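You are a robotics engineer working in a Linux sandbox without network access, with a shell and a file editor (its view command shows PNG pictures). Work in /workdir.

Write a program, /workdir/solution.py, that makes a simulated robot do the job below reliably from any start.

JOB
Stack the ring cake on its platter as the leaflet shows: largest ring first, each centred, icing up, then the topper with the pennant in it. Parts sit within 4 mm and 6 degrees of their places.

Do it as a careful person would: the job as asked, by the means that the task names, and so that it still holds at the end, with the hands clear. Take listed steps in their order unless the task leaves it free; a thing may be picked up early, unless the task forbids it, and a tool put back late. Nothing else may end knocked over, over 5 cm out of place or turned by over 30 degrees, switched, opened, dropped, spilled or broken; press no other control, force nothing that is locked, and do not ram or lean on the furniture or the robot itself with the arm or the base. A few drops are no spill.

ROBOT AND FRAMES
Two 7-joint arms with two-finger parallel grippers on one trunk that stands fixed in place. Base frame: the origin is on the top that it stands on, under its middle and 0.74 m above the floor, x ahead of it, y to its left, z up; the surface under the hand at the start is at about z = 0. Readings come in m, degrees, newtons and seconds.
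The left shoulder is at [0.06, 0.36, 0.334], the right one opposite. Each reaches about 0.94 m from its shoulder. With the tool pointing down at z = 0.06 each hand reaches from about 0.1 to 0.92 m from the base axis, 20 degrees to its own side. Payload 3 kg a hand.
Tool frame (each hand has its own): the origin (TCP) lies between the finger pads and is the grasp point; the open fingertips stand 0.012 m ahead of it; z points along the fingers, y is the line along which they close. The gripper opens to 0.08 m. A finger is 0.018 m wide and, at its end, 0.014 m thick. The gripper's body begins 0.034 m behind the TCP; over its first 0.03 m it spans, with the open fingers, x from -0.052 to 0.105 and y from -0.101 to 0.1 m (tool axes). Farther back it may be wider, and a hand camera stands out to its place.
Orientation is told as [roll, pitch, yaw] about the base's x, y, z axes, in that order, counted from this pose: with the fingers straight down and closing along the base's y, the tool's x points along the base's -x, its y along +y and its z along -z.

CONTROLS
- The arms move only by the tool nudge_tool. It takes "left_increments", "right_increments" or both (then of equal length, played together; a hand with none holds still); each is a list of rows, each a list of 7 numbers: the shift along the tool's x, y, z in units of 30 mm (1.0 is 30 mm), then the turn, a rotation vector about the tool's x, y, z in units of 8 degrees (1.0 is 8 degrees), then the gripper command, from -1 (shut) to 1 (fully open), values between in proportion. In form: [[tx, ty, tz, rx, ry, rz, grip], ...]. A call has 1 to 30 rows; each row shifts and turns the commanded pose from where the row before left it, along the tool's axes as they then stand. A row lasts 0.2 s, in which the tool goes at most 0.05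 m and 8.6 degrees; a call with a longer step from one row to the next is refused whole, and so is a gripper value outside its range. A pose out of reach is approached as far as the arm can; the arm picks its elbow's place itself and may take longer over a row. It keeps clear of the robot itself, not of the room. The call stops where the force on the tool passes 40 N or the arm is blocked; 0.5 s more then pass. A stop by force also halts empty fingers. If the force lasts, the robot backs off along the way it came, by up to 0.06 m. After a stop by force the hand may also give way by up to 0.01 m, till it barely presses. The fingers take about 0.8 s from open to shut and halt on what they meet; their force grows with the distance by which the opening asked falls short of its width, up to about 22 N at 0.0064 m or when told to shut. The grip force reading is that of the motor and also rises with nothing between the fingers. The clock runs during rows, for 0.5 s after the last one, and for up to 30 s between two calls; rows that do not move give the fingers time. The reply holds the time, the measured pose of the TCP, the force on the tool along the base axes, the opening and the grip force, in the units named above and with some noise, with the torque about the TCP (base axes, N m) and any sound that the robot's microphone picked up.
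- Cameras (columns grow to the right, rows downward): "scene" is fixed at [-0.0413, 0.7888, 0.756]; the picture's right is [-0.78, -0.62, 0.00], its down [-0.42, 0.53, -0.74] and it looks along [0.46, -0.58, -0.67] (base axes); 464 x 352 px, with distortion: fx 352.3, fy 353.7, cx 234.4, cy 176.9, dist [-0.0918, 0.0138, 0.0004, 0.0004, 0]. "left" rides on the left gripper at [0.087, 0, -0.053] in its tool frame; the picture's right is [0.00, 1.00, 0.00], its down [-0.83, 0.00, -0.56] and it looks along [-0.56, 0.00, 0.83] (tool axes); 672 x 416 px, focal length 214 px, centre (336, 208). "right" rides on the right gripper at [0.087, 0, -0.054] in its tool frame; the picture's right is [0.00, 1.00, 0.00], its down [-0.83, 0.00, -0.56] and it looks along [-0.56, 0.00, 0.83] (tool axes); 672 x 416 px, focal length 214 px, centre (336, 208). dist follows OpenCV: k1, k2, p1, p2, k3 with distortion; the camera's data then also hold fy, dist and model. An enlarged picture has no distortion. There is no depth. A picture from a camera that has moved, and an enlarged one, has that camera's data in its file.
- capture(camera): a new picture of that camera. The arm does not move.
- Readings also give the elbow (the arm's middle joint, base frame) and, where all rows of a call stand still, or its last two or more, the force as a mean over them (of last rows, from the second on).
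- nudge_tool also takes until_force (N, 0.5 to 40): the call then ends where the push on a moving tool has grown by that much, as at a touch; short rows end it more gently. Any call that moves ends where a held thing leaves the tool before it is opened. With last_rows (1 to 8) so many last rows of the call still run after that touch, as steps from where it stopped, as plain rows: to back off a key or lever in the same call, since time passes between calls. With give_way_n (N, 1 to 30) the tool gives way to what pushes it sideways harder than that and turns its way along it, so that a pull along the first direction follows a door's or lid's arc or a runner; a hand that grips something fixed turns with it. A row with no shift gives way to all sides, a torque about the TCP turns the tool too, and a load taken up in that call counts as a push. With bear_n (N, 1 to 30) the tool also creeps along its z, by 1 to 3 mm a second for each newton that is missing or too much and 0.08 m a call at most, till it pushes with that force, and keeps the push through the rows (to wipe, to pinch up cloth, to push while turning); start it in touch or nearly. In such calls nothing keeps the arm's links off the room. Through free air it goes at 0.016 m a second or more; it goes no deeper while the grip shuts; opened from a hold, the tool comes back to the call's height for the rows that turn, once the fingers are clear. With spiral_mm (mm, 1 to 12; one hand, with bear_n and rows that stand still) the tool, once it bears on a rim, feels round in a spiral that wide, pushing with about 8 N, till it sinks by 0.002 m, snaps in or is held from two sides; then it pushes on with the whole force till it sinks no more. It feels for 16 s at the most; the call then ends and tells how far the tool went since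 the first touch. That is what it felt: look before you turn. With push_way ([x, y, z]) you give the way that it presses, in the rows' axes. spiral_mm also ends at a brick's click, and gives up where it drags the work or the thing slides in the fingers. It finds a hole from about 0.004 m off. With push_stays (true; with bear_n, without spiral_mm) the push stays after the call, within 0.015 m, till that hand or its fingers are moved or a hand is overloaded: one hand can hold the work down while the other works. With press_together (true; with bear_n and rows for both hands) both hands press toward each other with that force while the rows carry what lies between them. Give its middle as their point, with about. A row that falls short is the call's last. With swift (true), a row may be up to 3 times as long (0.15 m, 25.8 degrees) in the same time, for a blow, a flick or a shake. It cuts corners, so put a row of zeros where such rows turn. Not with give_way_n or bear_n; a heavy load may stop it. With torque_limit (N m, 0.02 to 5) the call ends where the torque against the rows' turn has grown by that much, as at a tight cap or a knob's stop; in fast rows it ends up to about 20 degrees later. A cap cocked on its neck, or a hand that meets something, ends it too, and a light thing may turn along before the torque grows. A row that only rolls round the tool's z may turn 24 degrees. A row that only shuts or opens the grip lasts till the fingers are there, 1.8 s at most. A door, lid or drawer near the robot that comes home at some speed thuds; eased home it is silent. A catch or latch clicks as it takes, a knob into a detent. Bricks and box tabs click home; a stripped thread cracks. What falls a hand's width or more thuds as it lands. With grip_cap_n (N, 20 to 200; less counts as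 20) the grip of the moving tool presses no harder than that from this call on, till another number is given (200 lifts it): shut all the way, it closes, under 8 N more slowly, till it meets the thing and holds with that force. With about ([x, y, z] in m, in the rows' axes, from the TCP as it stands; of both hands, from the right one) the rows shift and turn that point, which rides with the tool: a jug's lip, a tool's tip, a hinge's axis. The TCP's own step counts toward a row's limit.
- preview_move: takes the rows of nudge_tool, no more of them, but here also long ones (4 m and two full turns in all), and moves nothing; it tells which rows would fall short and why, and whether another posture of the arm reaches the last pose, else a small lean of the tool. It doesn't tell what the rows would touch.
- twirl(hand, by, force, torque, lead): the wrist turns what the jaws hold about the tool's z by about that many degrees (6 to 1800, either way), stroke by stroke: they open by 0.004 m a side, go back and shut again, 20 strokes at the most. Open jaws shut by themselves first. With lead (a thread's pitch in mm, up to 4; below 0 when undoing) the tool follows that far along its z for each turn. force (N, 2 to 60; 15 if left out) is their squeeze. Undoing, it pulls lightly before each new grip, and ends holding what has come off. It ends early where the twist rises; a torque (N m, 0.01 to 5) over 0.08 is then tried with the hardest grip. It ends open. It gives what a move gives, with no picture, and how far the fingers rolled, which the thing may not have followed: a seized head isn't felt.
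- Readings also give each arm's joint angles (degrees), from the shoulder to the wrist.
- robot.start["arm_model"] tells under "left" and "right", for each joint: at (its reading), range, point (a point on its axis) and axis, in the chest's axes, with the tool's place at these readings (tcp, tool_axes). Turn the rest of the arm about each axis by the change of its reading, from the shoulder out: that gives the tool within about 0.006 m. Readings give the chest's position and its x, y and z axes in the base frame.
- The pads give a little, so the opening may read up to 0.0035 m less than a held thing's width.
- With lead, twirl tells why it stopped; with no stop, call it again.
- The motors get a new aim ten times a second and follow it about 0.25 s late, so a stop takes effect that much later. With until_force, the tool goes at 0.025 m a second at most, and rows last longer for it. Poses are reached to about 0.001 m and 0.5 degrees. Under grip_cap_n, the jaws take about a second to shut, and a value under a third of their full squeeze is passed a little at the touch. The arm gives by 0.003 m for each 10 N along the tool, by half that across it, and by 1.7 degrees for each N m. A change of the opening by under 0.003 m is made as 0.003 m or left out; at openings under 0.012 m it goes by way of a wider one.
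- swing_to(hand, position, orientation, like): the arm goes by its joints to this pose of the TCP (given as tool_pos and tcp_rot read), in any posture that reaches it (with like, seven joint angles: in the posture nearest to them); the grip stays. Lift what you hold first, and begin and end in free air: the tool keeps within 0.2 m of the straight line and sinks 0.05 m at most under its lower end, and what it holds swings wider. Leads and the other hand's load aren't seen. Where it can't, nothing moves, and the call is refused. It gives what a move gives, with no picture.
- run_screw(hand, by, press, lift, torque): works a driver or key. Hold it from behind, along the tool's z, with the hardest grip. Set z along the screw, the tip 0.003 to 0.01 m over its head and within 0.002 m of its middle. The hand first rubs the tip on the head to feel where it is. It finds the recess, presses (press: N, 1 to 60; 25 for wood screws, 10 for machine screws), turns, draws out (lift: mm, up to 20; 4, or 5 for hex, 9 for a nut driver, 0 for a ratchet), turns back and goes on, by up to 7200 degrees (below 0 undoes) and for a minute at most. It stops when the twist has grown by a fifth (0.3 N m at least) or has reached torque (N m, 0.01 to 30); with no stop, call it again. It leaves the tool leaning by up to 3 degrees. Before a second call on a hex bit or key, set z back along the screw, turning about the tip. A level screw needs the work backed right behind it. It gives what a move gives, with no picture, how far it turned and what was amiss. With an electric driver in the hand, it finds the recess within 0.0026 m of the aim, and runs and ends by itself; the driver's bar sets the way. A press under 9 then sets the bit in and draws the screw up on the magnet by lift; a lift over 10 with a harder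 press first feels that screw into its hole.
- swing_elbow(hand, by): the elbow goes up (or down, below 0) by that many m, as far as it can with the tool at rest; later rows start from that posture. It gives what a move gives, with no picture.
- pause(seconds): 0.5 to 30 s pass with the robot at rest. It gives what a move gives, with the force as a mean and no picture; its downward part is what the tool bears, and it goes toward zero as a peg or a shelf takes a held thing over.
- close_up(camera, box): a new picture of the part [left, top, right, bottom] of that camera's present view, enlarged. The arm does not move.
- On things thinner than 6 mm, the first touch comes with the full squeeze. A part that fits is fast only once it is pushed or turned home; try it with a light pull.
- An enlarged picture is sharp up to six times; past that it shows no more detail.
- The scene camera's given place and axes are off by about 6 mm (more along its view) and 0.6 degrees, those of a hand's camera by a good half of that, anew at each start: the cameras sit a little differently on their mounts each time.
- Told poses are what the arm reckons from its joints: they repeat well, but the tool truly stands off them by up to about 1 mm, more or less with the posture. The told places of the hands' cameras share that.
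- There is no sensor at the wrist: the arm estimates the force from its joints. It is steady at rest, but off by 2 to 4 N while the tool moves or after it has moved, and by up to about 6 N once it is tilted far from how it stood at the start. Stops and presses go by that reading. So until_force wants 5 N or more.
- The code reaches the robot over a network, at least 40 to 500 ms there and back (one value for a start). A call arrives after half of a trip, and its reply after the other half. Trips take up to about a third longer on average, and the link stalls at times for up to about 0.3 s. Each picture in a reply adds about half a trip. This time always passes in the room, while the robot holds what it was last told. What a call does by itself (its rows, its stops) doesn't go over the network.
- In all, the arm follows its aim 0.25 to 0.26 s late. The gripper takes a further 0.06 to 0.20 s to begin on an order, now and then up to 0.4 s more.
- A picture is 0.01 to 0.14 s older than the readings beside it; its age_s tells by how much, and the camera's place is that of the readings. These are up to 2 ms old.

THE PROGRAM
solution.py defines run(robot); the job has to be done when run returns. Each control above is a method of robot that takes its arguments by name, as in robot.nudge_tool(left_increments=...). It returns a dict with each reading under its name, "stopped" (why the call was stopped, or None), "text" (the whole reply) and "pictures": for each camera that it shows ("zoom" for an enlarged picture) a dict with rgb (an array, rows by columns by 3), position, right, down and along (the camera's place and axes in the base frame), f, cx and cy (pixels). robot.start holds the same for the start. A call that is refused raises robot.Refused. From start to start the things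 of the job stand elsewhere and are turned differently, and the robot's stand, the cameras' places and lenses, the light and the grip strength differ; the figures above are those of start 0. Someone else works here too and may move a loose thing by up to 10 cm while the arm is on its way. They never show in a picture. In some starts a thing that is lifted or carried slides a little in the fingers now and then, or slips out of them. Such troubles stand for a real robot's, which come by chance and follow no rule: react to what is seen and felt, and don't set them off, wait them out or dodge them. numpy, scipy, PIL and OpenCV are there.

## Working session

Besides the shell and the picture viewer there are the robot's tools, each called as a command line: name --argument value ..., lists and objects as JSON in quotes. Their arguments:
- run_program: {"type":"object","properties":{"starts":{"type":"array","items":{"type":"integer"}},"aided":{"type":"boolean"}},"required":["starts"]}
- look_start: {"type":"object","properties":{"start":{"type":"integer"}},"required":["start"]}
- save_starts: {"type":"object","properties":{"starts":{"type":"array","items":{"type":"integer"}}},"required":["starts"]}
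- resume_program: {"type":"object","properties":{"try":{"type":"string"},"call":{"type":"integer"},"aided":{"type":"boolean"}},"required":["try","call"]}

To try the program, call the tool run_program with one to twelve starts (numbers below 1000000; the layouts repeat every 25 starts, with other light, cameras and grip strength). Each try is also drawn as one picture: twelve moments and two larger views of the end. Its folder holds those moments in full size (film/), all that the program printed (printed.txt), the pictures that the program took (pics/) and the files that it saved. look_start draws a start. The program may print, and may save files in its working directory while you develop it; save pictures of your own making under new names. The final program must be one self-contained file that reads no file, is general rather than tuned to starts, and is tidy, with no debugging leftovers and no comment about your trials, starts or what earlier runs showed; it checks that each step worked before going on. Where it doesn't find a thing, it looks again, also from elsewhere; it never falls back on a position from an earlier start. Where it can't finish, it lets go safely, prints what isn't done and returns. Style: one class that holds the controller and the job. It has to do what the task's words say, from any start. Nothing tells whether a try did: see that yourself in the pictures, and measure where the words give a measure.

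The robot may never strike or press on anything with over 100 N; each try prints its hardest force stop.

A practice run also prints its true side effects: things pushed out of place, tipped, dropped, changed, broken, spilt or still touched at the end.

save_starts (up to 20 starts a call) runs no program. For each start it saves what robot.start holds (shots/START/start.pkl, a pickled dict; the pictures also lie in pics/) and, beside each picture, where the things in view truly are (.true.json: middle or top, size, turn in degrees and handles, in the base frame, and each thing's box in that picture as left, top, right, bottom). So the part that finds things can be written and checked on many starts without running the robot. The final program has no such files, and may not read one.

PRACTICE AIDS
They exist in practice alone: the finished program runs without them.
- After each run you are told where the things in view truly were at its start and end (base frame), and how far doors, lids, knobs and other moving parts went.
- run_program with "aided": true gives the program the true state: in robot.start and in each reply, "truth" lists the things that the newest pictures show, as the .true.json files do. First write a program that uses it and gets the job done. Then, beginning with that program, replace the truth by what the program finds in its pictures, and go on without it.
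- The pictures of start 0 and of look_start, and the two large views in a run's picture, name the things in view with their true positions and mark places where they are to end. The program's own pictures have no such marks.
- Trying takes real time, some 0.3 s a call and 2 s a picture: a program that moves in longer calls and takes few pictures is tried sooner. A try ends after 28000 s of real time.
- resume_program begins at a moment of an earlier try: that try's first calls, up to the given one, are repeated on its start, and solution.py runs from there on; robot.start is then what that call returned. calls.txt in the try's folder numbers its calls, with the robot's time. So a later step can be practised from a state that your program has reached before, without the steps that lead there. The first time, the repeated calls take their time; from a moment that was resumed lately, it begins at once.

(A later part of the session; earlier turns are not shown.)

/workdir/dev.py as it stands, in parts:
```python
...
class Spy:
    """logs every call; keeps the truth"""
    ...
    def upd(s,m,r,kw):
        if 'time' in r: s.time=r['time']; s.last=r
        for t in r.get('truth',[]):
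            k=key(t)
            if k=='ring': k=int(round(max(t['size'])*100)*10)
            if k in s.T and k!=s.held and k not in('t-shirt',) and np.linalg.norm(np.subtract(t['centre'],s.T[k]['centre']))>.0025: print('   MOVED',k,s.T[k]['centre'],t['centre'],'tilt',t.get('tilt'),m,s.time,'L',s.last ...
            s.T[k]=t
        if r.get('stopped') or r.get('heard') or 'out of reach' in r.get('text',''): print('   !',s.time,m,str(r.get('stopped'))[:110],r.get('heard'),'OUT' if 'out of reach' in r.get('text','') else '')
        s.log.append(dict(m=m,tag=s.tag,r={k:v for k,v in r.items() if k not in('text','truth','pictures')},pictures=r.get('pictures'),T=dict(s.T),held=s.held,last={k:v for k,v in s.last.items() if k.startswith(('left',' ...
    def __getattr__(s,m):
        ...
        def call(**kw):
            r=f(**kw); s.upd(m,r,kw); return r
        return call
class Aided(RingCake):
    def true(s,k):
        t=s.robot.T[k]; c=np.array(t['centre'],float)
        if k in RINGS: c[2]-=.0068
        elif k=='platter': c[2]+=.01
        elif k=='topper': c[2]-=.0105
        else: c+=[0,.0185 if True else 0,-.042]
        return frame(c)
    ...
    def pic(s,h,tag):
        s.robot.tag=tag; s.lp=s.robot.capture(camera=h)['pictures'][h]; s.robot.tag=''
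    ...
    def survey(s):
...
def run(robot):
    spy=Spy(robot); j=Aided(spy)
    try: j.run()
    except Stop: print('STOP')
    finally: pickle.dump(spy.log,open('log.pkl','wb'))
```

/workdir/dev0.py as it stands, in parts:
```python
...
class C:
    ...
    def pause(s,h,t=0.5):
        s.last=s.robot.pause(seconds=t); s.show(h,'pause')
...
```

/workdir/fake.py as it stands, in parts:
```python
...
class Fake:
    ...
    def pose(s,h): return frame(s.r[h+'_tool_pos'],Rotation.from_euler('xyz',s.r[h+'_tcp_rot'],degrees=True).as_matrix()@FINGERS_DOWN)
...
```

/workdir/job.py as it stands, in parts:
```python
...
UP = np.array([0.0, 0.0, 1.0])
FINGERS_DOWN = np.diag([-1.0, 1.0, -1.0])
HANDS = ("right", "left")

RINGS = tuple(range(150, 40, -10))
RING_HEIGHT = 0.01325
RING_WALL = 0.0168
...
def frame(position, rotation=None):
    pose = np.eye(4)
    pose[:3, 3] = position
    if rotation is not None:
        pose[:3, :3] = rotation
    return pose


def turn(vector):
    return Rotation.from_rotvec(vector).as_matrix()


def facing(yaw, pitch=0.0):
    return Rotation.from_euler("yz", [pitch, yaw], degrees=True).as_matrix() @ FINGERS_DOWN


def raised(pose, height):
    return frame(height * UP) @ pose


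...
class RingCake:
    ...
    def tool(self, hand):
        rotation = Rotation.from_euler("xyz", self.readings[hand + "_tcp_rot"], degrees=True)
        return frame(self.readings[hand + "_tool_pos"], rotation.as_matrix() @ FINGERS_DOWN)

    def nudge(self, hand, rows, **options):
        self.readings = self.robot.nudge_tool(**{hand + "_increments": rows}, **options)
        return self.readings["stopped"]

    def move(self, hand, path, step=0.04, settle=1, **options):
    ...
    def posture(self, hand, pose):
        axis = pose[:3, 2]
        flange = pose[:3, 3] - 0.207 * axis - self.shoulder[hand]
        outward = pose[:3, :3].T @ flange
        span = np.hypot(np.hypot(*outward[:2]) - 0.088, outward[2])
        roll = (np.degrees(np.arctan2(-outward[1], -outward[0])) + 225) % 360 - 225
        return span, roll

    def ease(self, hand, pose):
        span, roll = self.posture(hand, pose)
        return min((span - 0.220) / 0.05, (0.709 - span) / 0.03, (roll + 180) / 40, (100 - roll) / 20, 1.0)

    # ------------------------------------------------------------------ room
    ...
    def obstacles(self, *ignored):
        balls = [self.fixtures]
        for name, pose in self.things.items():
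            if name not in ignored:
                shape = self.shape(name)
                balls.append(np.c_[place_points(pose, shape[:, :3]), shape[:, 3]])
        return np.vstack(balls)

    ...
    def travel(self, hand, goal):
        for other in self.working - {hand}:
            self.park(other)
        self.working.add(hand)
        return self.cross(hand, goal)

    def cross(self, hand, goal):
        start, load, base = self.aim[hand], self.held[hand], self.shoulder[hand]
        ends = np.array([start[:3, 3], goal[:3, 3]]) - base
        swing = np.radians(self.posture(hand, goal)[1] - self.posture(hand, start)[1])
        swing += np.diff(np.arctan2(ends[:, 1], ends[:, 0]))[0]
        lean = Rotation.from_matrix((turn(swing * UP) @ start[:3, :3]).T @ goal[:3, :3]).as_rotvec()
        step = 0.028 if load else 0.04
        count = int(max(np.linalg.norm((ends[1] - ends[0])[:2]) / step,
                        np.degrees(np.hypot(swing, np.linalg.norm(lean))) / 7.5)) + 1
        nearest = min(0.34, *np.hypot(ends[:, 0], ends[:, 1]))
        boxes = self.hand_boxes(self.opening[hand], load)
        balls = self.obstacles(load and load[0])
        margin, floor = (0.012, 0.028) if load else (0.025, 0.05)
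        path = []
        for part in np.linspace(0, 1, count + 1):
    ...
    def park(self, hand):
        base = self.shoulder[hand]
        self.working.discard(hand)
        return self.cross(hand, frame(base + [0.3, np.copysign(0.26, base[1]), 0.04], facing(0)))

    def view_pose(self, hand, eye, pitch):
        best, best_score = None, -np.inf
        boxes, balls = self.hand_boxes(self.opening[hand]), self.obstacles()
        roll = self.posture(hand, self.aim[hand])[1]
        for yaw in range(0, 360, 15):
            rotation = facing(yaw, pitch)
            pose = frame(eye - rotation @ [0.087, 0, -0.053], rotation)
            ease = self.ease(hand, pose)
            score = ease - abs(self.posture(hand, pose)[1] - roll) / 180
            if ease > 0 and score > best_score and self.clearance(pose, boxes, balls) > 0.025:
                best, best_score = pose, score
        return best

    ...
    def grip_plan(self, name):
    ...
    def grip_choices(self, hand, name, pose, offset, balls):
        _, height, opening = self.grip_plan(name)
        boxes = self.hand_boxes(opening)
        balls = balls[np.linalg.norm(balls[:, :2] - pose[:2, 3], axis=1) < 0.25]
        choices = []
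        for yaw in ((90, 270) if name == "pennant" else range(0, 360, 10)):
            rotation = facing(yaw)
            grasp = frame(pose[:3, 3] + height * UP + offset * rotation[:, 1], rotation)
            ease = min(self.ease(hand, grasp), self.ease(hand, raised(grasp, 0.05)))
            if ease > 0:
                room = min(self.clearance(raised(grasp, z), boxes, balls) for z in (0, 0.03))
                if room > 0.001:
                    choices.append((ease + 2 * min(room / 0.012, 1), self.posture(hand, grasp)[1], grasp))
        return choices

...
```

```bash
cd /workdir; python3 - <<'EOF'
s=open('job.py').read()
s=s.replace('''HANDS = ("right", "left")
''','''HANDS = ("right", "left")
SIDE = {"right": -1, "left": 1}
SWING_HEIGHT = 0.32
''')
s=s.replace("""        span = np.hypot(np.hypot(*outward[:2]) - 0.088, outward[2])
        roll = (np.degrees(np.arctan2(-outward[1], -outward[0])) + 225) % 360 - 225
        return span, roll
""","""        across = np.hypot(*outward[:2]) - 0.088
        roll = (SIDE[hand] * np.degrees(np.arctan2(-outward[1], -outward[0])) + 225) % 360 - 225
        return across, np.hypot(across, outward[2]), roll
""")
s=s.replace("""        span, roll = self.posture(hand, pose)
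        return min((span - 0.220) / 0.05, (0.709 - span) / 0.03, (roll + 180) / 40, (100 - roll) / 20, 1.0)
""","""        across, span, roll = self.posture(hand, pose)
        return min((across - 0.218) / 0.05, (0.709 - span) / 0.03, (roll + 180) / 50, (95 - roll) / 40, 1.0)
""")
s=s.replace("self.posture(hand, goal)[1] - self.posture(hand, start)[1])","SIDE[hand] * (self.posture(hand, goal)[2] - self.posture(hand, start)[2]))")
s=s.replace("self.posture(hand, self.aim[hand])[1]","self.posture(hand, self.aim[hand])[2]").replace("self.posture(hand, pose)[1]","self.posture(hand, pose)[2]").replace("self.posture(hand, grasp)[1]","self.posture(hand, grasp)[2]")
s=s.replace("""        self.working.add(hand)
        return self.cross(hand, goal)
""","""        self.working.add(hand)
        return self.swing(hand, goal)

    def swing(self, hand, goal):
        start, above = (raised(pose, max(0, SWING_HEIGHT - pose[2, 3])) for pose in (self.aim[hand], goal))
        self.move(hand, [start], step=0.048, settle=0)
        flange = above[:3, 3] - 0.207 * above[:3, 2] - self.shoulder[hand]
        like = [-SIDE[hand] * np.degrees(np.arctan2(flange[1], flange[0])), 0, 0, 120, 0, 60, self.posture(hand, above)[2]]
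        angles = Rotation.from_matrix(above[:3, :3] @ FINGERS_DOWN).as_euler("xyz", degrees=True)
        try:
            self.readings = self.robot.swing_to(hand=hand, position=above[:3, 3].tolist(), orientation=angles.tolist(),
                                                like=[float(angle) for angle in like])
        except self.robot.Refused:
            return self.cross(hand, goal)
        self.aim[hand] = self.tool(hand) if self.readings["stopped"] else above
        return self.move(hand, [goal], step=0.048)
""")
s=s.replace("return self.cross(hand, frame(base + [0.3, np.copysign(0.26, base[1]), 0.04], facing(0)))","return self.swing(hand, frame(base + [0.3, 0.26 * SIDE[hand], 0.04], facing(0)))")
open('job.py','w').write(s)
s=open('dev.py').read()
s=s.replace("""'OUT' if 'out of reach' in r.get('text','') else '')""","""[l[:200] for l in r.get('text','').split('\\n') if 'out of reach' in l][:1] or '')""")
s=s.replace("""            r=f(**kw); s.upd(m,r,kw); return r""","""            try: r=f(**kw)
            except s.Refused as e: print('   REFUSED',m,kw if m=='swing_to' else '',e); raise
            s.upd(m,r,kw); return r""")
s=s.replace("    spy=Spy(robot); j=Aided(spy)\n    try","    sys.stdout=open('out.txt','w',buffering=1); spy=Spy(robot); j=Aided(spy)\n    try")
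open('dev.py','w').write(s)
EOF
cat > solution.py <<'EOF'
import sys; sys.path.insert(0,'/workdir')
from dev import *
import json
def run(robot):
    sys.stdout=open('out.txt','w',buffering=1); out=open('cyc.txt','w',buffering=1)
    spy=Spy(robot); j=Aided(spy); j.survey(); rng=np.random.default_rng(int(robot.start['left_tool_pos'][0]*1e4))
    def rd(h): r=j.readings; return [round(r[h+'_gripper_width']*1000,1),r[h+'_gripper_force'],int(bool(r['stopped'])),r['time']]
    for h,D,n in(('right',140,7),('right',150,7),('right',120,5),('right',100,4),('right',80,4),('right',50,3),('left',130,5),('left',70,3),('left',60,2)):
        first=True
        for it in range(n):
            for k in j.things: j.things[k]=j.true(k)
            if spy.T[D]['tilt']>3: break
            off=j.grip_plan(D)[0]; ch=[c for o in off for c in j.grip_choices(h,D,j.things[D],o,j.obstacles(D)) if c[0]>1.6]
            roll=j.posture(h,j.aim[h])[2]
            if not first: ch=[c for c in ch if abs(c[1]-roll)<45 and np.linalg.norm((c[2]-j.aim[h])[:2,3])<.05]
            if not ch: break
            g=ch[rng.integers(len(ch))][2]; piv=frame(j.things[D][:3,3]); g=piv@frame([0,0,0],turn(np.radians(rng.uniform(-4,4))*UP))@np.linalg.inv(piv)@g
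            j.opening[h]=j.grip_plan(D)[2]
            if first: j.travel(h,raised(g,.04)); j.pic(h,'a'); first=False
            j.move(h,[raised(g,.03),raised(g,.018)],settle=0)
            if np.linalg.norm((j.true(D)-j.things[D])[:3,3])>.002: j.move(h,[raised(g,.03)],settle=5); continue
            if not j.move(h,[g],step=.005,until_force=6,settle=0): j.move(h,[raised(g,.03)]); continue
            w=[9,10,11,12,13][rng.integers(5)] if D>70 else D-[4,6,8][rng.integers(3)]
            wait=int(rng.integers(2)); spy.held=D; c0=j.true(D); rel0=np.linalg.inv(j.tool(h))@c0
            j.opening[h]=w/1000; j.nudge(h,[[0.]*6+[w/40-1]]); R=[rd(h)]
            if R[-1][2]: j.aim[h]=j.tool(h)
            if wait: j.readings=spy.pause(seconds=1.); R.append(rd(h))
            d=np.r_[rng.normal(size=2),0]; d*=.03/np.linalg.norm(d); S=[]
            for P,st in((raised(g,.028),.012),(frame(d)@raised(g,.028),.03),(raised(g,.028),.03),(raised(g,.001),.009)):
                j.move(h,[P],step=st,settle=0); R.append(rd(h)); dd=((np.linalg.inv(j.tool(h))@j.true(D)-rel0)[:3,3]*1000).round(1); S.append([*dd.tolist(),spy.T[D]['tilt']])
                if dd[2]>15: break
            print(json.dumps(dict(h=h,D=D,w=w,wait=wait,R=R,S=S,q=[round(a) for a in j.readings[h+'_joint angles']])),file=out)
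            j.nudge(h,[[0.]*6+[j.grip_plan(D)[2]/.04-1]]); j.opening[h]=j.grip_plan(D)[2]; j.move(h,[raised(j.aim[h],.03)],settle=0); spy.held=None
            if max(r[1] for r in R)>20 and any(r[2] for r in R): break
        if not first: j.move(h,[raised(j.aim[h],.03)]); j.pic(h,'after %d'%D)
    pickle.dump([e for e in spy.log if e['pictures']],open('log.pkl','wb'))
EOF
```

```text
(no output)
```

run_program --starts '[0,1,3,5,6,7,8,10]' --aided true

```text
start 0: the program ran to its end; ended at 422 s after 341 calls; force stops 0; side effects: cake ring broken; cake ring broken; picture: runs/011_start0/film.png
truly, at the start (base frame, m): almond cake ring middle [0.44, -0.205, 0.012], turned -90.0 degrees; almond cake ring middle [0.445, -0.025, 0.012], turned -90.0 degrees; almond cake ring middle [0.45, 0.495, 0.012], turned -90.0 degrees; almond cake ring middle [0.285, 0.055, 0.012], turned -90.0 degrees; almond cake ring middle [0.31, 0.435, 0.012], turned -90.0 degrees; almond cake ring middle [0.295, -0.09, 0.012], turned -90.0 degrees; almond cake ring middle [0.306, -0.211, 0.012], turned 1.0 degrees; almond cake ring middle [0.47, 0.12, 0.012], turned -90.0 degrees; almond cake ring middle [0.465, 0.36, 0.012], turned -90.0 degrees; almond cake ring middle [0.33, 0.548, 0.012], turned -90.0 degrees; almond cake ring middle [0.44, -0.205, 0.012], turned -90.0 degrees; striped cake topper middle [0.485, 0.275, 0.029], turned -90.0 degrees; cake pennant middle [0.485, 0.19, 0.046], turned -90.0 degrees; ring cake leaflet middle [0.63, 0.145, 0.133], turned -90.0 degrees; cake platter middle [0.3, 0.25, 0.015], turned -90.0 degrees; pastry board middle [0.36, 0.145, 0.013], turned -90.0 degrees
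truly, at the end (base frame, m): almond cake ring middle [0.421, -0.223, 0.012], turned -87.0 degrees; almond cake ring middle [0.438, -0.038, 0.012], turned -88.0 degrees; almond cake ring middle [0.44, 0.473, 0.012], turned -95.0 degrees; almond cake ring middle [0.287, 0.054, 0.012], turned -94.0 degrees; almond cake ring middle [0.31, 0.435, 0.012], turned -90.0 degrees; almond cake ring middle [0.297, -0.09, 0.012], turned -86.0 degrees; almond cake ring middle [0.305, -0.211, 0.012], turned 1.0 degrees; almond cake ring middle [0.466, 0.12, 0.012], turned -89.0 degrees; almond cake ring middle [0.482, 0.386, 0.012], turned -89.0 degrees; almond cake ring middle [0.33, 0.548, 0.012], turned -89.0 degrees; almond cake ring middle [0.44, -0.205, 0.012], turned -90.0 degrees; cake platter middle [0.3, 0.25, 0.015], turned -90.0 degrees; yellow t-shirt middle [0.356, -0.375, 0.045], its own corners (two of the hem, then the upper outer ends) [[0.354, -0.438, 0.007], [0.351, -0.386, 0.006], [0.452, -0.319, 0.006], [0.273, -0.424, 0.006]], the middle of its top edge [0.38, -0.322, 0.021], 16% lying open; pastry board middle [0.36, 0.145, 0.013], turned -90.0 degrees; washing trug middle [0.36, -0.377, 0.035], turned -90.0 degrees

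start 1: the program ran to its end; ended at 496 s after 381 calls; force stops 0; side effects: cake ring broken; cake ring broken; cake ring broken; cake ring broken; cake ring broken; cake ring broken; picture: runs/011_start1/film.png
truly, at the start (base frame, m): almond cake ring middle [0.44, -0.205, 0.012], turned -90.0 degrees; almond cake ring middle [0.445, -0.025, 0.012], turned -90.0 degrees; almond cake ring middle [0.45, 0.495, 0.012], turned -90.0 degrees; almond cake ring middle [0.285, 0.055, 0.012], turned -90.0 degrees; almond cake ring middle [0.31, 0.435, 0.012], turned -90.0 degrees; almond cake ring middle [0.295, -0.09, 0.012], turned -90.0 degrees; almond cake ring middle [0.274, -0.222, 0.012], turned 20.0 degrees; almond cake ring middle [0.47, 0.12, 0.012], turned -90.0 degrees; almond cake ring middle [0.446, 0.347, 0.012], turned -2.0 degrees; almond cake ring middle [0.33, 0.548, 0.012], turned -90.0 degrees; almond cake ring middle [0.44, -0.205, 0.012], turned -90.0 degrees; striped cake topper middle [0.485, 0.275, 0.029], turned -90.0 degrees; cake pennant middle [0.485, 0.19, 0.046], turned -90.0 degrees; ring cake leaflet middle [0.63, 0.145, 0.133], turned -90.0 degrees; cake platter middle [0.3, 0.25, 0.015], turned -90.0 degrees; pastry board middle [0.36, 0.145, 0.013], turned -90.0 degrees
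truly, at the end (base frame, m): almond cake ring middle [0.438, -0.214, 0.012], turned -86.0 degrees; almond cake ring middle [0.445, -0.018, 0.012], turned -89.0 degrees; almond cake ring middle [0.448, 0.489, 0.012], turned -95.0 degrees; almond cake ring middle [0.288, 0.051, 0.012], turned -92.0 degrees; almond cake ring middle [0.31, 0.435, 0.012], turned -90.0 degrees; almond cake ring middle [0.297, -0.088, 0.012], turned -88.0 degrees; almond cake ring middle [0.274, -0.222, 0.012], turned 20.0 degrees; almond cake ring middle [0.467, 0.121, 0.012], turned -87.0 degrees; almond cake ring middle [0.445, 0.347, 0.012], turned -2.0 degrees; almond cake ring middle [0.33, 0.549, 0.012], turned -88.0 degrees; almond cake ring middle [0.445, -0.199, 0.012], turned -87.0 degrees; striped cake topper middle [0.485, 0.275, 0.029], turned -90.0 degrees; cake platter middle [0.3, 0.25, 0.015], turned -90.0 degrees; yellow t-shirt middle [0.356, -0.375, 0.045], its own corners (two of the hem, then the upper outer ends) [[0.354, -0.438, 0.007], [0.351, -0.386, 0.006], [0.452, -0.319, 0.006], [0.273, -0.424, 0.006]], the middle of its top edge [0.38, -0.322, 0.021], 16% lying open; pastry board middle [0.36, 0.145, 0.013], turned -90.0 degrees; washing trug middle [0.36, -0.377, 0.035], turned -90.0 degrees

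start 3: the program ran to its end; ended at 523 s after 432 calls; force stops 0; side effects: cake ring broken; cake ring broken; picture: runs/011_start3/film.png
truly, at the start (base frame, m): almond cake ring middle [0.44, -0.255, 0.012], turned -90.0 degrees; almond cake ring middle [0.445, -0.075, 0.012], turned -90.0 degrees; almond cake ring middle [0.45, 0.445, 0.012], turned -90.0 degrees; almond cake ring middle [0.285, 0.005, 0.012], turned -90.0 degrees; almond cake ring middle [0.31, 0.385, 0.012], turned -90.0 degrees; almond cake ring middle [0.295, -0.14, 0.012], turned -90.0 degrees; almond cake ring middle [0.273, -0.269, 0.012], turned -35.0 degrees; almond cake ring middle [0.47, 0.07, 0.012], turned -90.0 degrees; almond cake ring middle [0.465, 0.31, 0.012], turned -90.0 degrees; almond cake ring middle [0.33, 0.498, 0.012], turned -90.0 degrees; almond cake ring middle [0.44, -0.255, 0.012], turned -90.0 degrees; striped cake topper middle [0.485, 0.225, 0.029], turned -90.0 degrees; cake pennant middle [0.485, 0.14, 0.046], turned -90.0 degrees; ring cake leaflet middle [0.63, 0.095, 0.133], turned -90.0 degrees; cake platter middle [0.3, 0.2, 0.015], turned -90.0 degrees; pastry board middle [0.36, 0.095, 0.013], turned -90.0 degrees
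truly, at the end (base frame, m): almond cake ring middle [0.45, -0.251, 0.011], turned -90.0 degrees; almond cake ring middle [0.432, -0.084, 0.012], turned -98.0 degrees; almond cake ring middle [0.445, 0.446, 0.012], turned -94.0 degrees; almond cake ring middle [0.279, 0.004, 0.012], turned -99.0 degrees; almond cake ring middle [0.31, 0.385, 0.012], turned -90.0 degrees; almond cake ring middle [0.295, -0.133, 0.012], turned -90.0 degrees; almond cake ring middle [0.273, -0.269, 0.012], turned -35.0 degrees; almond cake ring middle [0.467, 0.066, 0.012], turned -93.0 degrees; almond cake ring middle [0.465, 0.31, 0.012], turned -89.0 degrees; almond cake ring middle [0.33, 0.498, 0.012], turned -90.0 degrees; almond cake ring middle [0.441, -0.253, 0.012], turned -93.0 degrees; striped cake topper middle [0.485, 0.225, 0.029], turned -90.0 degrees; cake pennant middle [0.485, 0.139, 0.046], turned -90.0 degrees; cake platter middle [0.3, 0.2, 0.015], turned -90.0 degrees; pastry board middle [0.36, 0.095, 0.013], turned -90.0 degrees; ring cake leaflet middle [0.63, 0.094, 0.133], turned -90.0 degrees

start 5: the program ran to its end; ended at 335 s after 245 calls; force stops 0; side effects: cake ring broken; cake ring broken; cake ring broken; cake ring broken; cake ring broken; cake ring broken; picture: runs/011_start5/film.png
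truly, at the start (base frame, m): almond cake ring middle [0.44, -0.205, 0.012], turned -90.0 degrees; almond cake ring middle [0.445, -0.025, 0.012], turned -90.0 degrees; almond cake ring middle [0.45, 0.495, 0.012], turned -90.0 degrees; almond cake ring middle [0.285, 0.055, 0.012], turned -90.0 degrees; almond cake ring middle [0.31, 0.435, 0.012], turned -90.0 degrees; almond cake ring middle [0.295, -0.09, 0.012], turned -90.0 degrees; almond cake ring middle [0.29, -0.225, 0.012], turned -90.0 degrees; almond cake ring middle [0.47, 0.12, 0.012], turned -90.0 degrees; almond cake ring middle [0.457, 0.351, 0.012], turned 117.0 degrees; almond cake ring middle [0.314, 0.541, 0.012], turned 102.0 degrees; almond cake ring middle [0.44, -0.205, 0.012], turned -90.0 degrees; striped cake topper middle [0.485, 0.275, 0.029], turned -90.0 degrees; cake pennant middle [0.485, 0.19, 0.046], turned -90.0 degrees; ring cake leaflet middle [0.63, 0.145, 0.133], turned -90.0 degrees; pastry board middle [0.36, 0.145, 0.013], turned -90.0 degrees; cake platter middle [0.3, 0.25, 0.015], turned -90.0 degrees
truly, at the end (base frame, m): almond cake ring middle [0.422, -0.193, 0.012], turned -80.0 degrees; almond cake ring middle [0.464, -0.023, 0.012], turned -93.0 degrees; almond cake ring middle [0.459, 0.504, 0.012], turned -93.0 degrees; almond cake ring middle [0.287, 0.052, 0.012], turned -93.0 degrees; almond cake ring middle [0.31, 0.435, 0.012], turned -90.0 degrees; almond cake ring middle [0.295, -0.094, 0.012], turned -88.0 degrees; almond cake ring middle [0.29, -0.225, 0.012], turned -90.0 degrees; almond cake ring middle [0.466, 0.112, 0.012], turned -100.0 degrees; almond cake ring middle [0.418, 0.391, 0.012], turned 117.0 degrees; almond cake ring middle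 [0.314, 0.542, 0.012], turned 100.0 degrees; almond cake ring middle [0.437, -0.183, 0.012], turned -90.0 degrees; striped cake topper middle [0.485, 0.275, 0.029], turned -90.0 degrees; cake pennant middle [0.485, 0.189, 0.046], turned -90.0 degrees; cake platter middle [0.3, 0.25, 0.015], turned -90.0 degrees; pastry board middle [0.36, 0.145, 0.013], turned -90.0 degrees; yellow t-shirt middle [0.356, -0.375, 0.045], its own corners (two of the hem, then the upper outer ends) [[0.354, -0.438, 0.007], [0.351, -0.386, 0.006], [0.452, -0.319, 0.006], [0.273, -0.424, 0.006]], the middle of its top edge [0.38, -0.322, 0.021], 16% lying open

start 6: the program ran to its end; ended at 516 s after 391 calls; force stops 0; side effects: cake ring broken; cake ring broken; cake ring broken; cake ring broken; picture: runs/011_start6/film.png
truly, at the start (base frame, m): almond cake ring middle [0.44, -0.205, 0.012], turned -90.0 degrees; almond cake ring middle [0.445, -0.025, 0.012], turned -90.0 degrees; almond cake ring middle [0.45, 0.495, 0.012], turned -90.0 degrees; almond cake ring middle [0.285, 0.055, 0.012], turned -90.0 degrees; almond cake ring middle [0.31, 0.435, 0.012], turned -90.0 degrees; almond cake ring middle [0.295, -0.09, 0.012], turned -90.0 degrees; almond cake ring middle [0.47, 0.12, 0.012], turned -90.0 degrees; almond cake ring middle [0.465, 0.36, 0.012], turned -90.0 degrees; almond cake ring middle [0.33, 0.548, 0.012], turned -90.0 degrees; almond cake ring middle [0.44, -0.205, 0.012], turned -90.0 degrees; striped cake topper middle [0.485, 0.275, 0.029], turned -90.0 degrees; cake pennant middle [0.485, 0.19, 0.046], turned -90.0 degrees; ring cake leaflet middle [0.635, 0.153, 0.133], turned -90.0 degrees; cake platter middle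 [0.3, 0.25, 0.015], turned -90.0 degrees; pastry board middle [0.36, 0.145, 0.013], turned -90.0 degrees; yellow t-shirt middle [0.356, -0.375, 0.045], its own corners (two of the hem, then the upper outer ends) [[0.354, -0.438, 0.007], [0.351, -0.386, 0.006], [0.452, -0.319, 0.006], [0.273, -0.424, 0.006]], the middle of its top edge [0.38, -0.322, 0.021], 16% lying open
truly, at the end (base frame, m): almond cake ring middle [0.437, -0.201, 0.01], turned -86.0 degrees; almond cake ring middle [0.455, -0.015, 0.012], turned -92.0 degrees; almond cake ring middle [0.452, 0.501, 0.012], turned -98.0 degrees; almond cake ring middle [0.291, 0.06, 0.012], turned -94.0 degrees; almond cake ring middle [0.31, 0.435, 0.012], turned -90.0 degrees; almond cake ring middle [0.29, -0.096, 0.012], turned -90.0 degrees; almond cake ring middle [0.29, -0.225, 0.012], turned -90.0 degrees; almond cake ring middle [0.465, 0.117, 0.012], turned -90.0 degrees; almond cake ring middle [0.463, 0.36, 0.012], turned -89.0 degrees; almond cake ring middle [0.33, 0.548, 0.012], turned -91.0 degrees; almond cake ring middle [0.44, -0.205, 0.012], turned -90.0 degrees; striped cake topper middle [0.485, 0.275, 0.029], turned -90.0 degrees; cake platter middle [0.3, 0.25, 0.015], turned -90.0 degrees; yellow t-shirt middle [0.355, -0.379, 0.045], its own corners (two of the hem, then the upper outer ends) [[0.351, -0.443, 0.007], [0.35, -0.391, 0.006], [0.452, -0.326, 0.006], [0.271, -0.427, 0.006]], the middle of its top edge [0.38, -0.328, 0.021], 16% lying open; pastry board middle [0.36, 0.145, 0.013], turned -90.0 degrees; washing trug middle [0.359, -0.382, 0.035], turned -91.0 degrees

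start 7: the program ran to its end; ended at 464 s after 367 calls; force stops 1, the hardest at 40 N; side effects: cake ring broken; cake ring broken; cake ring broken; cake ring broken; picture: runs/011_start7/film.png
truly, at the start (base frame, m): almond cake ring middle [0.44, -0.205, 0.012], turned -90.0 degrees; almond cake ring middle [0.445, -0.025, 0.012], turned -90.0 degrees; almond cake ring middle [0.511, 0.494, 0.012], turned -79.0 degrees; almond cake ring middle [0.285, 0.055, 0.012], turned -90.0 degrees; almond cake ring middle [0.31, 0.435, 0.012], turned -90.0 degrees; almond cake ring middle [0.295, -0.09, 0.012], turned -90.0 degrees; almond cake ring middle [0.271, -0.213, 0.012], turned -117.0 degrees; almond cake ring middle [0.47, 0.12, 0.012], turned -90.0 degrees; almond cake ring middle [0.46, 0.348, 0.012], turned -172.0 degrees; almond cake ring middle [0.338, 0.576, 0.012], turned -93.0 degrees; almond cake ring middle [0.44, -0.205, 0.012], turned -90.0 degrees; striped cake topper middle [0.485, 0.275, 0.029], turned -90.0 degrees; cake pennant middle [0.485, 0.19, 0.046], turned -90.0 degrees; ring cake leaflet middle [0.63, 0.145, 0.133], turned -90.0 degrees; pastry board middle [0.36, 0.145, 0.013], turned -90.0 degrees; cake platter middle [0.3, 0.25, 0.015], turned -90.0 degrees
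truly, at the end (base frame, m): almond cake ring middle [0.42, -0.191, 0.011], turned -96.0 degrees; almond cake ring middle [0.433, -0.004, 0.012], turned -92.0 degrees; almond cake ring middle [0.506, 0.493, 0.012], turned -81.0 degrees; almond cake ring middle [0.288, 0.048, 0.012], turned -95.0 degrees; almond cake ring middle [0.309, 0.432, 0.012], turned -90.0 degrees; almond cake ring middle [0.293, -0.093, 0.012], turned -92.0 degrees; almond cake ring middle [0.271, -0.216, 0.012], turned -117.0 degrees; almond cake ring middle [0.464, 0.114, 0.012], turned -90.0 degrees; almond cake ring middle [0.458, 0.344, 0.012], turned -171.0 degrees; almond cake ring middle [0.338, 0.574, 0.012], turned -91.0 degrees; almond cake ring middle [0.435, -0.2, 0.012], turned -90.0 degrees; striped cake topper middle [0.485, 0.27, 0.029], turned -90.0 degrees; cake pennant middle [0.485, 0.186, 0.047], turned -90.0 degrees; cake platter middle [0.3, 0.247, 0.015], turned -90.0 degrees; yellow t-shirt middle [0.356, -0.375, 0.045], its own corners (two of the hem, then the upper outer ends) [[0.354, -0.438, 0.007], [0.351, -0.386, 0.006], [0.452, -0.319, 0.006], [0.273, -0.424, 0.006]], the middle of its top edge [0.38, -0.322, 0.021], 16% lying open; washing trug middle [0.36, -0.377, 0.035], turned -90.0 degrees

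start 8: the program ran to its end; ended at 517 s after 404 calls; force stops 0; side effects: cake ring broken; cake ring broken; cake ring broken; cake ring broken; cake ring broken; picture: runs/011_start8/film.png
truly, at the start (base frame, m): almond cake ring middle [0.44, -0.205, 0.012], turned -90.0 degrees; almond cake ring middle [0.445, -0.025, 0.012], turned -90.0 degrees; almond cake ring middle [0.458, 0.482, 0.012], turned 89.0 degrees; almond cake ring middle [0.285, 0.055, 0.012], turned -90.0 degrees; almond cake ring middle [0.31, 0.435, 0.012], turned -90.0 degrees; almond cake ring middle [0.295, -0.09, 0.012], turned -90.0 degrees; almond cake ring middle [0.281, -0.21, 0.012], turned 179.0 degrees; almond cake ring middle [0.47, 0.12, 0.012], turned -90.0 degrees; almond cake ring middle [0.465, 0.36, 0.012], turned -90.0 degrees; almond cake ring middle [0.33, 0.548, 0.012], turned -90.0 degrees; almond cake ring middle [0.44, -0.205, 0.012], turned -90.0 degrees; striped cake topper middle [0.485, 0.275, 0.029], turned -90.0 degrees; cake pennant middle [0.485, 0.19, 0.046], turned -90.0 degrees; ring cake leaflet middle [0.63, 0.145, 0.133], turned -90.0 degrees; cake platter middle [0.3, 0.25, 0.015], turned -90.0 degrees; pastry board middle [0.36, 0.145, 0.013], turned -90.0 degrees
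truly, at the end (base frame, m): almond cake ring middle [0.419, -0.221, 0.011], turned -84.0 degrees; almond cake ring middle [0.454, -0.008, 0.012], turned -93.0 degrees; almond cake ring middle [0.465, 0.501, 0.012], turned 86.0 degrees; almond cake ring middle [0.264, 0.029, 0.012], turned -94.0 degrees; almond cake ring middle [0.31, 0.435, 0.012], turned -90.0 degrees; almond cake ring middle [0.292, -0.091, 0.012], turned -92.0 degrees; almond cake ring middle [0.281, -0.21, 0.012], turned 179.0 degrees; almond cake ring middle [0.467, 0.12, 0.012], turned -93.0 degrees; almond cake ring middle [0.465, 0.362, 0.012], turned -88.0 degrees; almond cake ring middle [0.33, 0.547, 0.012], turned -89.0 degrees; almond cake ring middle [0.43, -0.199, 0.012], turned -85.0 degrees; striped cake topper middle [0.485, 0.275, 0.029], turned -90.0 degrees; cake platter middle [0.3, 0.25, 0.015], turned -90.0 degrees; yellow t-shirt middle [0.356, -0.375, 0.045], its own corners (two of the hem, then the upper outer ends) [[0.354, -0.438, 0.007], [0.351, -0.386, 0.006], [0.452, -0.319, 0.006], [0.273, -0.424, 0.006]], the middle of its top edge [0.38, -0.322, 0.021], 16% lying open; pastry board middle [0.36, 0.145, 0.013], turned -90.0 degrees; washing trug middle [0.36, -0.377, 0.035], turned -90.0 degrees

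start 10: the program ran to its end; ended at 481 s after 419 calls; force stops 0; side effects: cake ring broken; cake ring broken; cake ring broken; picture: runs/011_start10/film.png
truly, at the start (base frame, m): almond cake ring middle [0.44, -0.205, 0.012], turned -90.0 degrees; almond cake ring middle [0.445, -0.025, 0.012], turned -90.0 degrees; almond cake ring middle [0.45, 0.495, 0.012], turned -90.0 degrees; almond cake ring middle [0.285, 0.055, 0.012], turned -90.0 degrees; almond cake ring middle [0.31, 0.435, 0.012], turned -90.0 degrees; almond cake ring middle [0.295, -0.09, 0.012], turned -90.0 degrees; almond cake ring middle [0.281, -0.207, 0.012], turned -75.0 degrees; almond cake ring middle [0.47, 0.12, 0.012], turned -90.0 degrees; almond cake ring middle [0.465, 0.36, 0.012], turned -90.0 degrees; almond cake ring middle [0.33, 0.548, 0.012], turned -90.0 degrees; almond cake ring middle [0.44, -0.205, 0.012], turned -90.0 degrees; striped cake topper middle [0.485, 0.275, 0.029], turned -90.0 degrees; cake pennant middle [0.485, 0.19, 0.046], turned -90.0 degrees; ring cake leaflet middle [0.63, 0.145, 0.133], turned -90.0 degrees; cake platter middle [0.3, 0.25, 0.015], turned -90.0 degrees; pastry board middle [0.36, 0.145, 0.013], turned -90.0 degrees
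truly, at the end (base frame, m): almond cake ring middle [0.444, -0.195, 0.012], turned -83.0 degrees; almond cake ring middle [0.441, -0.025, 0.012], turned -94.0 degrees; almond cake ring middle [0.45, 0.497, 0.012], turned -91.0 degrees; almond cake ring middle [0.281, 0.054, 0.012], turned -94.0 degrees; almond cake ring middle [0.31, 0.435, 0.012], turned -90.0 degrees; almond cake ring middle [0.294, -0.087, 0.012], turned -91.0 degrees; almond cake ring middle [0.281, -0.207, 0.012], turned -75.0 degrees; almond cake ring middle [0.465, 0.121, 0.012], turned -85.0 degrees; almond cake ring middle [0.465, 0.36, 0.012], turned -90.0 degrees; almond cake ring middle [0.328, 0.548, 0.012], turned -90.0 degrees; almond cake ring middle [0.44, -0.205, 0.012], turned -90.0 degrees; striped cake topper middle [0.485, 0.275, 0.029], turned -90.0 degrees; cake pennant middle [0.485, 0.189, 0.046], turned -90.0 degrees; cake platter middle [0.3, 0.25, 0.015], turned -90.0 degrees; pastry board middle [0.36, 0.145, 0.013], turned -90.0 degrees; yellow t-shirt middle [0.356, -0.375, 0.045], its own corners (two of the hem, then the upper outer ends) [[0.354, -0.438, 0.007], [0.351, -0.386, 0.006], [0.452, -0.319, 0.006], [0.273, -0.424, 0.006]], the middle of its top edge [0.38, -0.322, 0.021], 16% lying open
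```

```bash
cd /workdir; cat solution.py; ls runs | tail -20; for k in 0 1 3 5 6 7 8 10; do echo "== $k"; wc -l runs/011_start$k/cyc.txt; done
```

```text
import sys; sys.path.insert(0,'/workdir')
from dev import *
import json
def run(robot):
    sys.stdout=open('out.txt','w',buffering=1); out=open('cyc.txt','w',buffering=1)
    spy=Spy(robot); j=Aided(spy); j.survey(); rng=np.random.default_rng(int(robot.start['left_tool_pos'][0]*1e4))
    def rd(h): r=j.readings; return [round(r[h+'_gripper_width']*1000,1),r[h+'_gripper_force'],int(bool(r['stopped'])),r['time']]
    for h,D,n in(('right',140,7),('right',150,7),('right',120,5),('right',100,4),('right',80,4),('right',50,3),('left',130,5),('left',70,3),('left',60,2)):
        first=True
        for it in range(n):
            for k in j.things: j.things[k]=j.true(k)
            if spy.T[D]['tilt']>3: break
            off=j.grip_plan(D)[0]; ch=[c for o in off for c in j.grip_choices(h,D,j.things[D],o,j.obstacles(D)) if c[0]>1.6]
            roll=j.posture(h,j.aim[h])[2]
            if not first: ch=[c for c in ch if abs(c[1]-roll)<45 and np.linalg.norm((c[2]-j.aim[h])[:2,3])<.05]
            if not ch: break
            g=ch[rng.integers(len(ch))][2]; piv=frame(j.things[D][:3,3]); g=piv@frame([0,0,0],turn(np.radians(rng.uniform(-4,4))*UP))@np.linalg.inv(piv)@g
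            j.opening[h]=j.grip_plan(D)[2]
            if first: j.travel(h,raised(g,.04)); j.pic(h,'a'); first=False
            j.move(h,[raised(g,.03),raised(g,.018)],settle=0)
            if np.linalg.norm((j.true(D)-j.things[D])[:3,3])>.002: j.move(h,[raised(g,.03)],settle=5); continue
            if not j.move(h,[g],step=.005,until_force=6,settle=0): j.move(h,[raised(g,.03)]); continue
            w=[9,10,11,12,13][rng.integers(5)] if D>70 else D-[4,6,8][rng.integers(3)]
            wait=int(rng.integers(2)); spy.held=D; c0=j.true(D); rel0=np.linalg.inv(j.tool(h))@c0
            j.opening[h]=w/1000; j.nudge(h,[[0.]*6+[w/40-1]]); R=[rd(h)]
            if R[-1][2]: j.aim[h]=j.tool(h)
            if wait: j.readings=spy.pause(seconds=1.); R.append(rd(h))
            d=np.r_[rng.normal(size=2),0]; d*=.03/np.linalg.norm(d); S=[]
            for P,st in((raised(g,.028),.012),(frame(d)@raised(g,.028),.03),(raised(g,.028),.03),(raised(g,.001),.009)):
                j.move(h,[P],step=st,settle=0); R.append(rd(h)); dd=((np.linalg.inv(j.tool(h))@j.true(D)-rel0)[:3,3]*1000).round(1); S.append([*dd.tolist(),spy.T[D]['tilt']])
                if dd[2]>15: break
            print(json.dumps(dict(h=h,D=D,w=w,wait=wait,R=R,S=S,q=[round(a) for a in j.readings[h+'_joint angles']])),file=out)
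            j.nudge(h,[[0.]*6+[j.grip_plan(D)[2]/.04-1]]); j.opening[h]=j.grip_plan(D)[2]; j.move(h,[raised(j.aim[h],.03)],settle=0); spy.held=None
            if max(r[1] for r in R)>20 and any(r[2] for r in R): break
        if not first: j.move(h,[raised(j.aim[h],.03)]); j.pic(h,'after %d'%D)
    pickle.dump([e for e in spy.log if e['pictures']],open('log.pkl','wb'))
009_start0
009_start1
009_start2
009_start3
009_start4
009_start5
009_start6
009_start7
009_start8
009_start9
010_start0
010_start5
011_start0
011_start1
011_start10
011_start3
011_start5
011_start6
011_start7
011_start8
== 0
29 runs/011_start0/cyc.txt
== 1
32 runs/011_start1/cyc.txt
== 3
38 runs/011_start3/cyc.txt
== 5
18 runs/011_start5/cyc.txt
== 6
32 runs/011_start6/cyc.txt
== 7
30 runs/011_start7/cyc.txt
== 8
35 runs/011_start8/cyc.txt
== 10
37 runs/011_start10/cyc.txt
```

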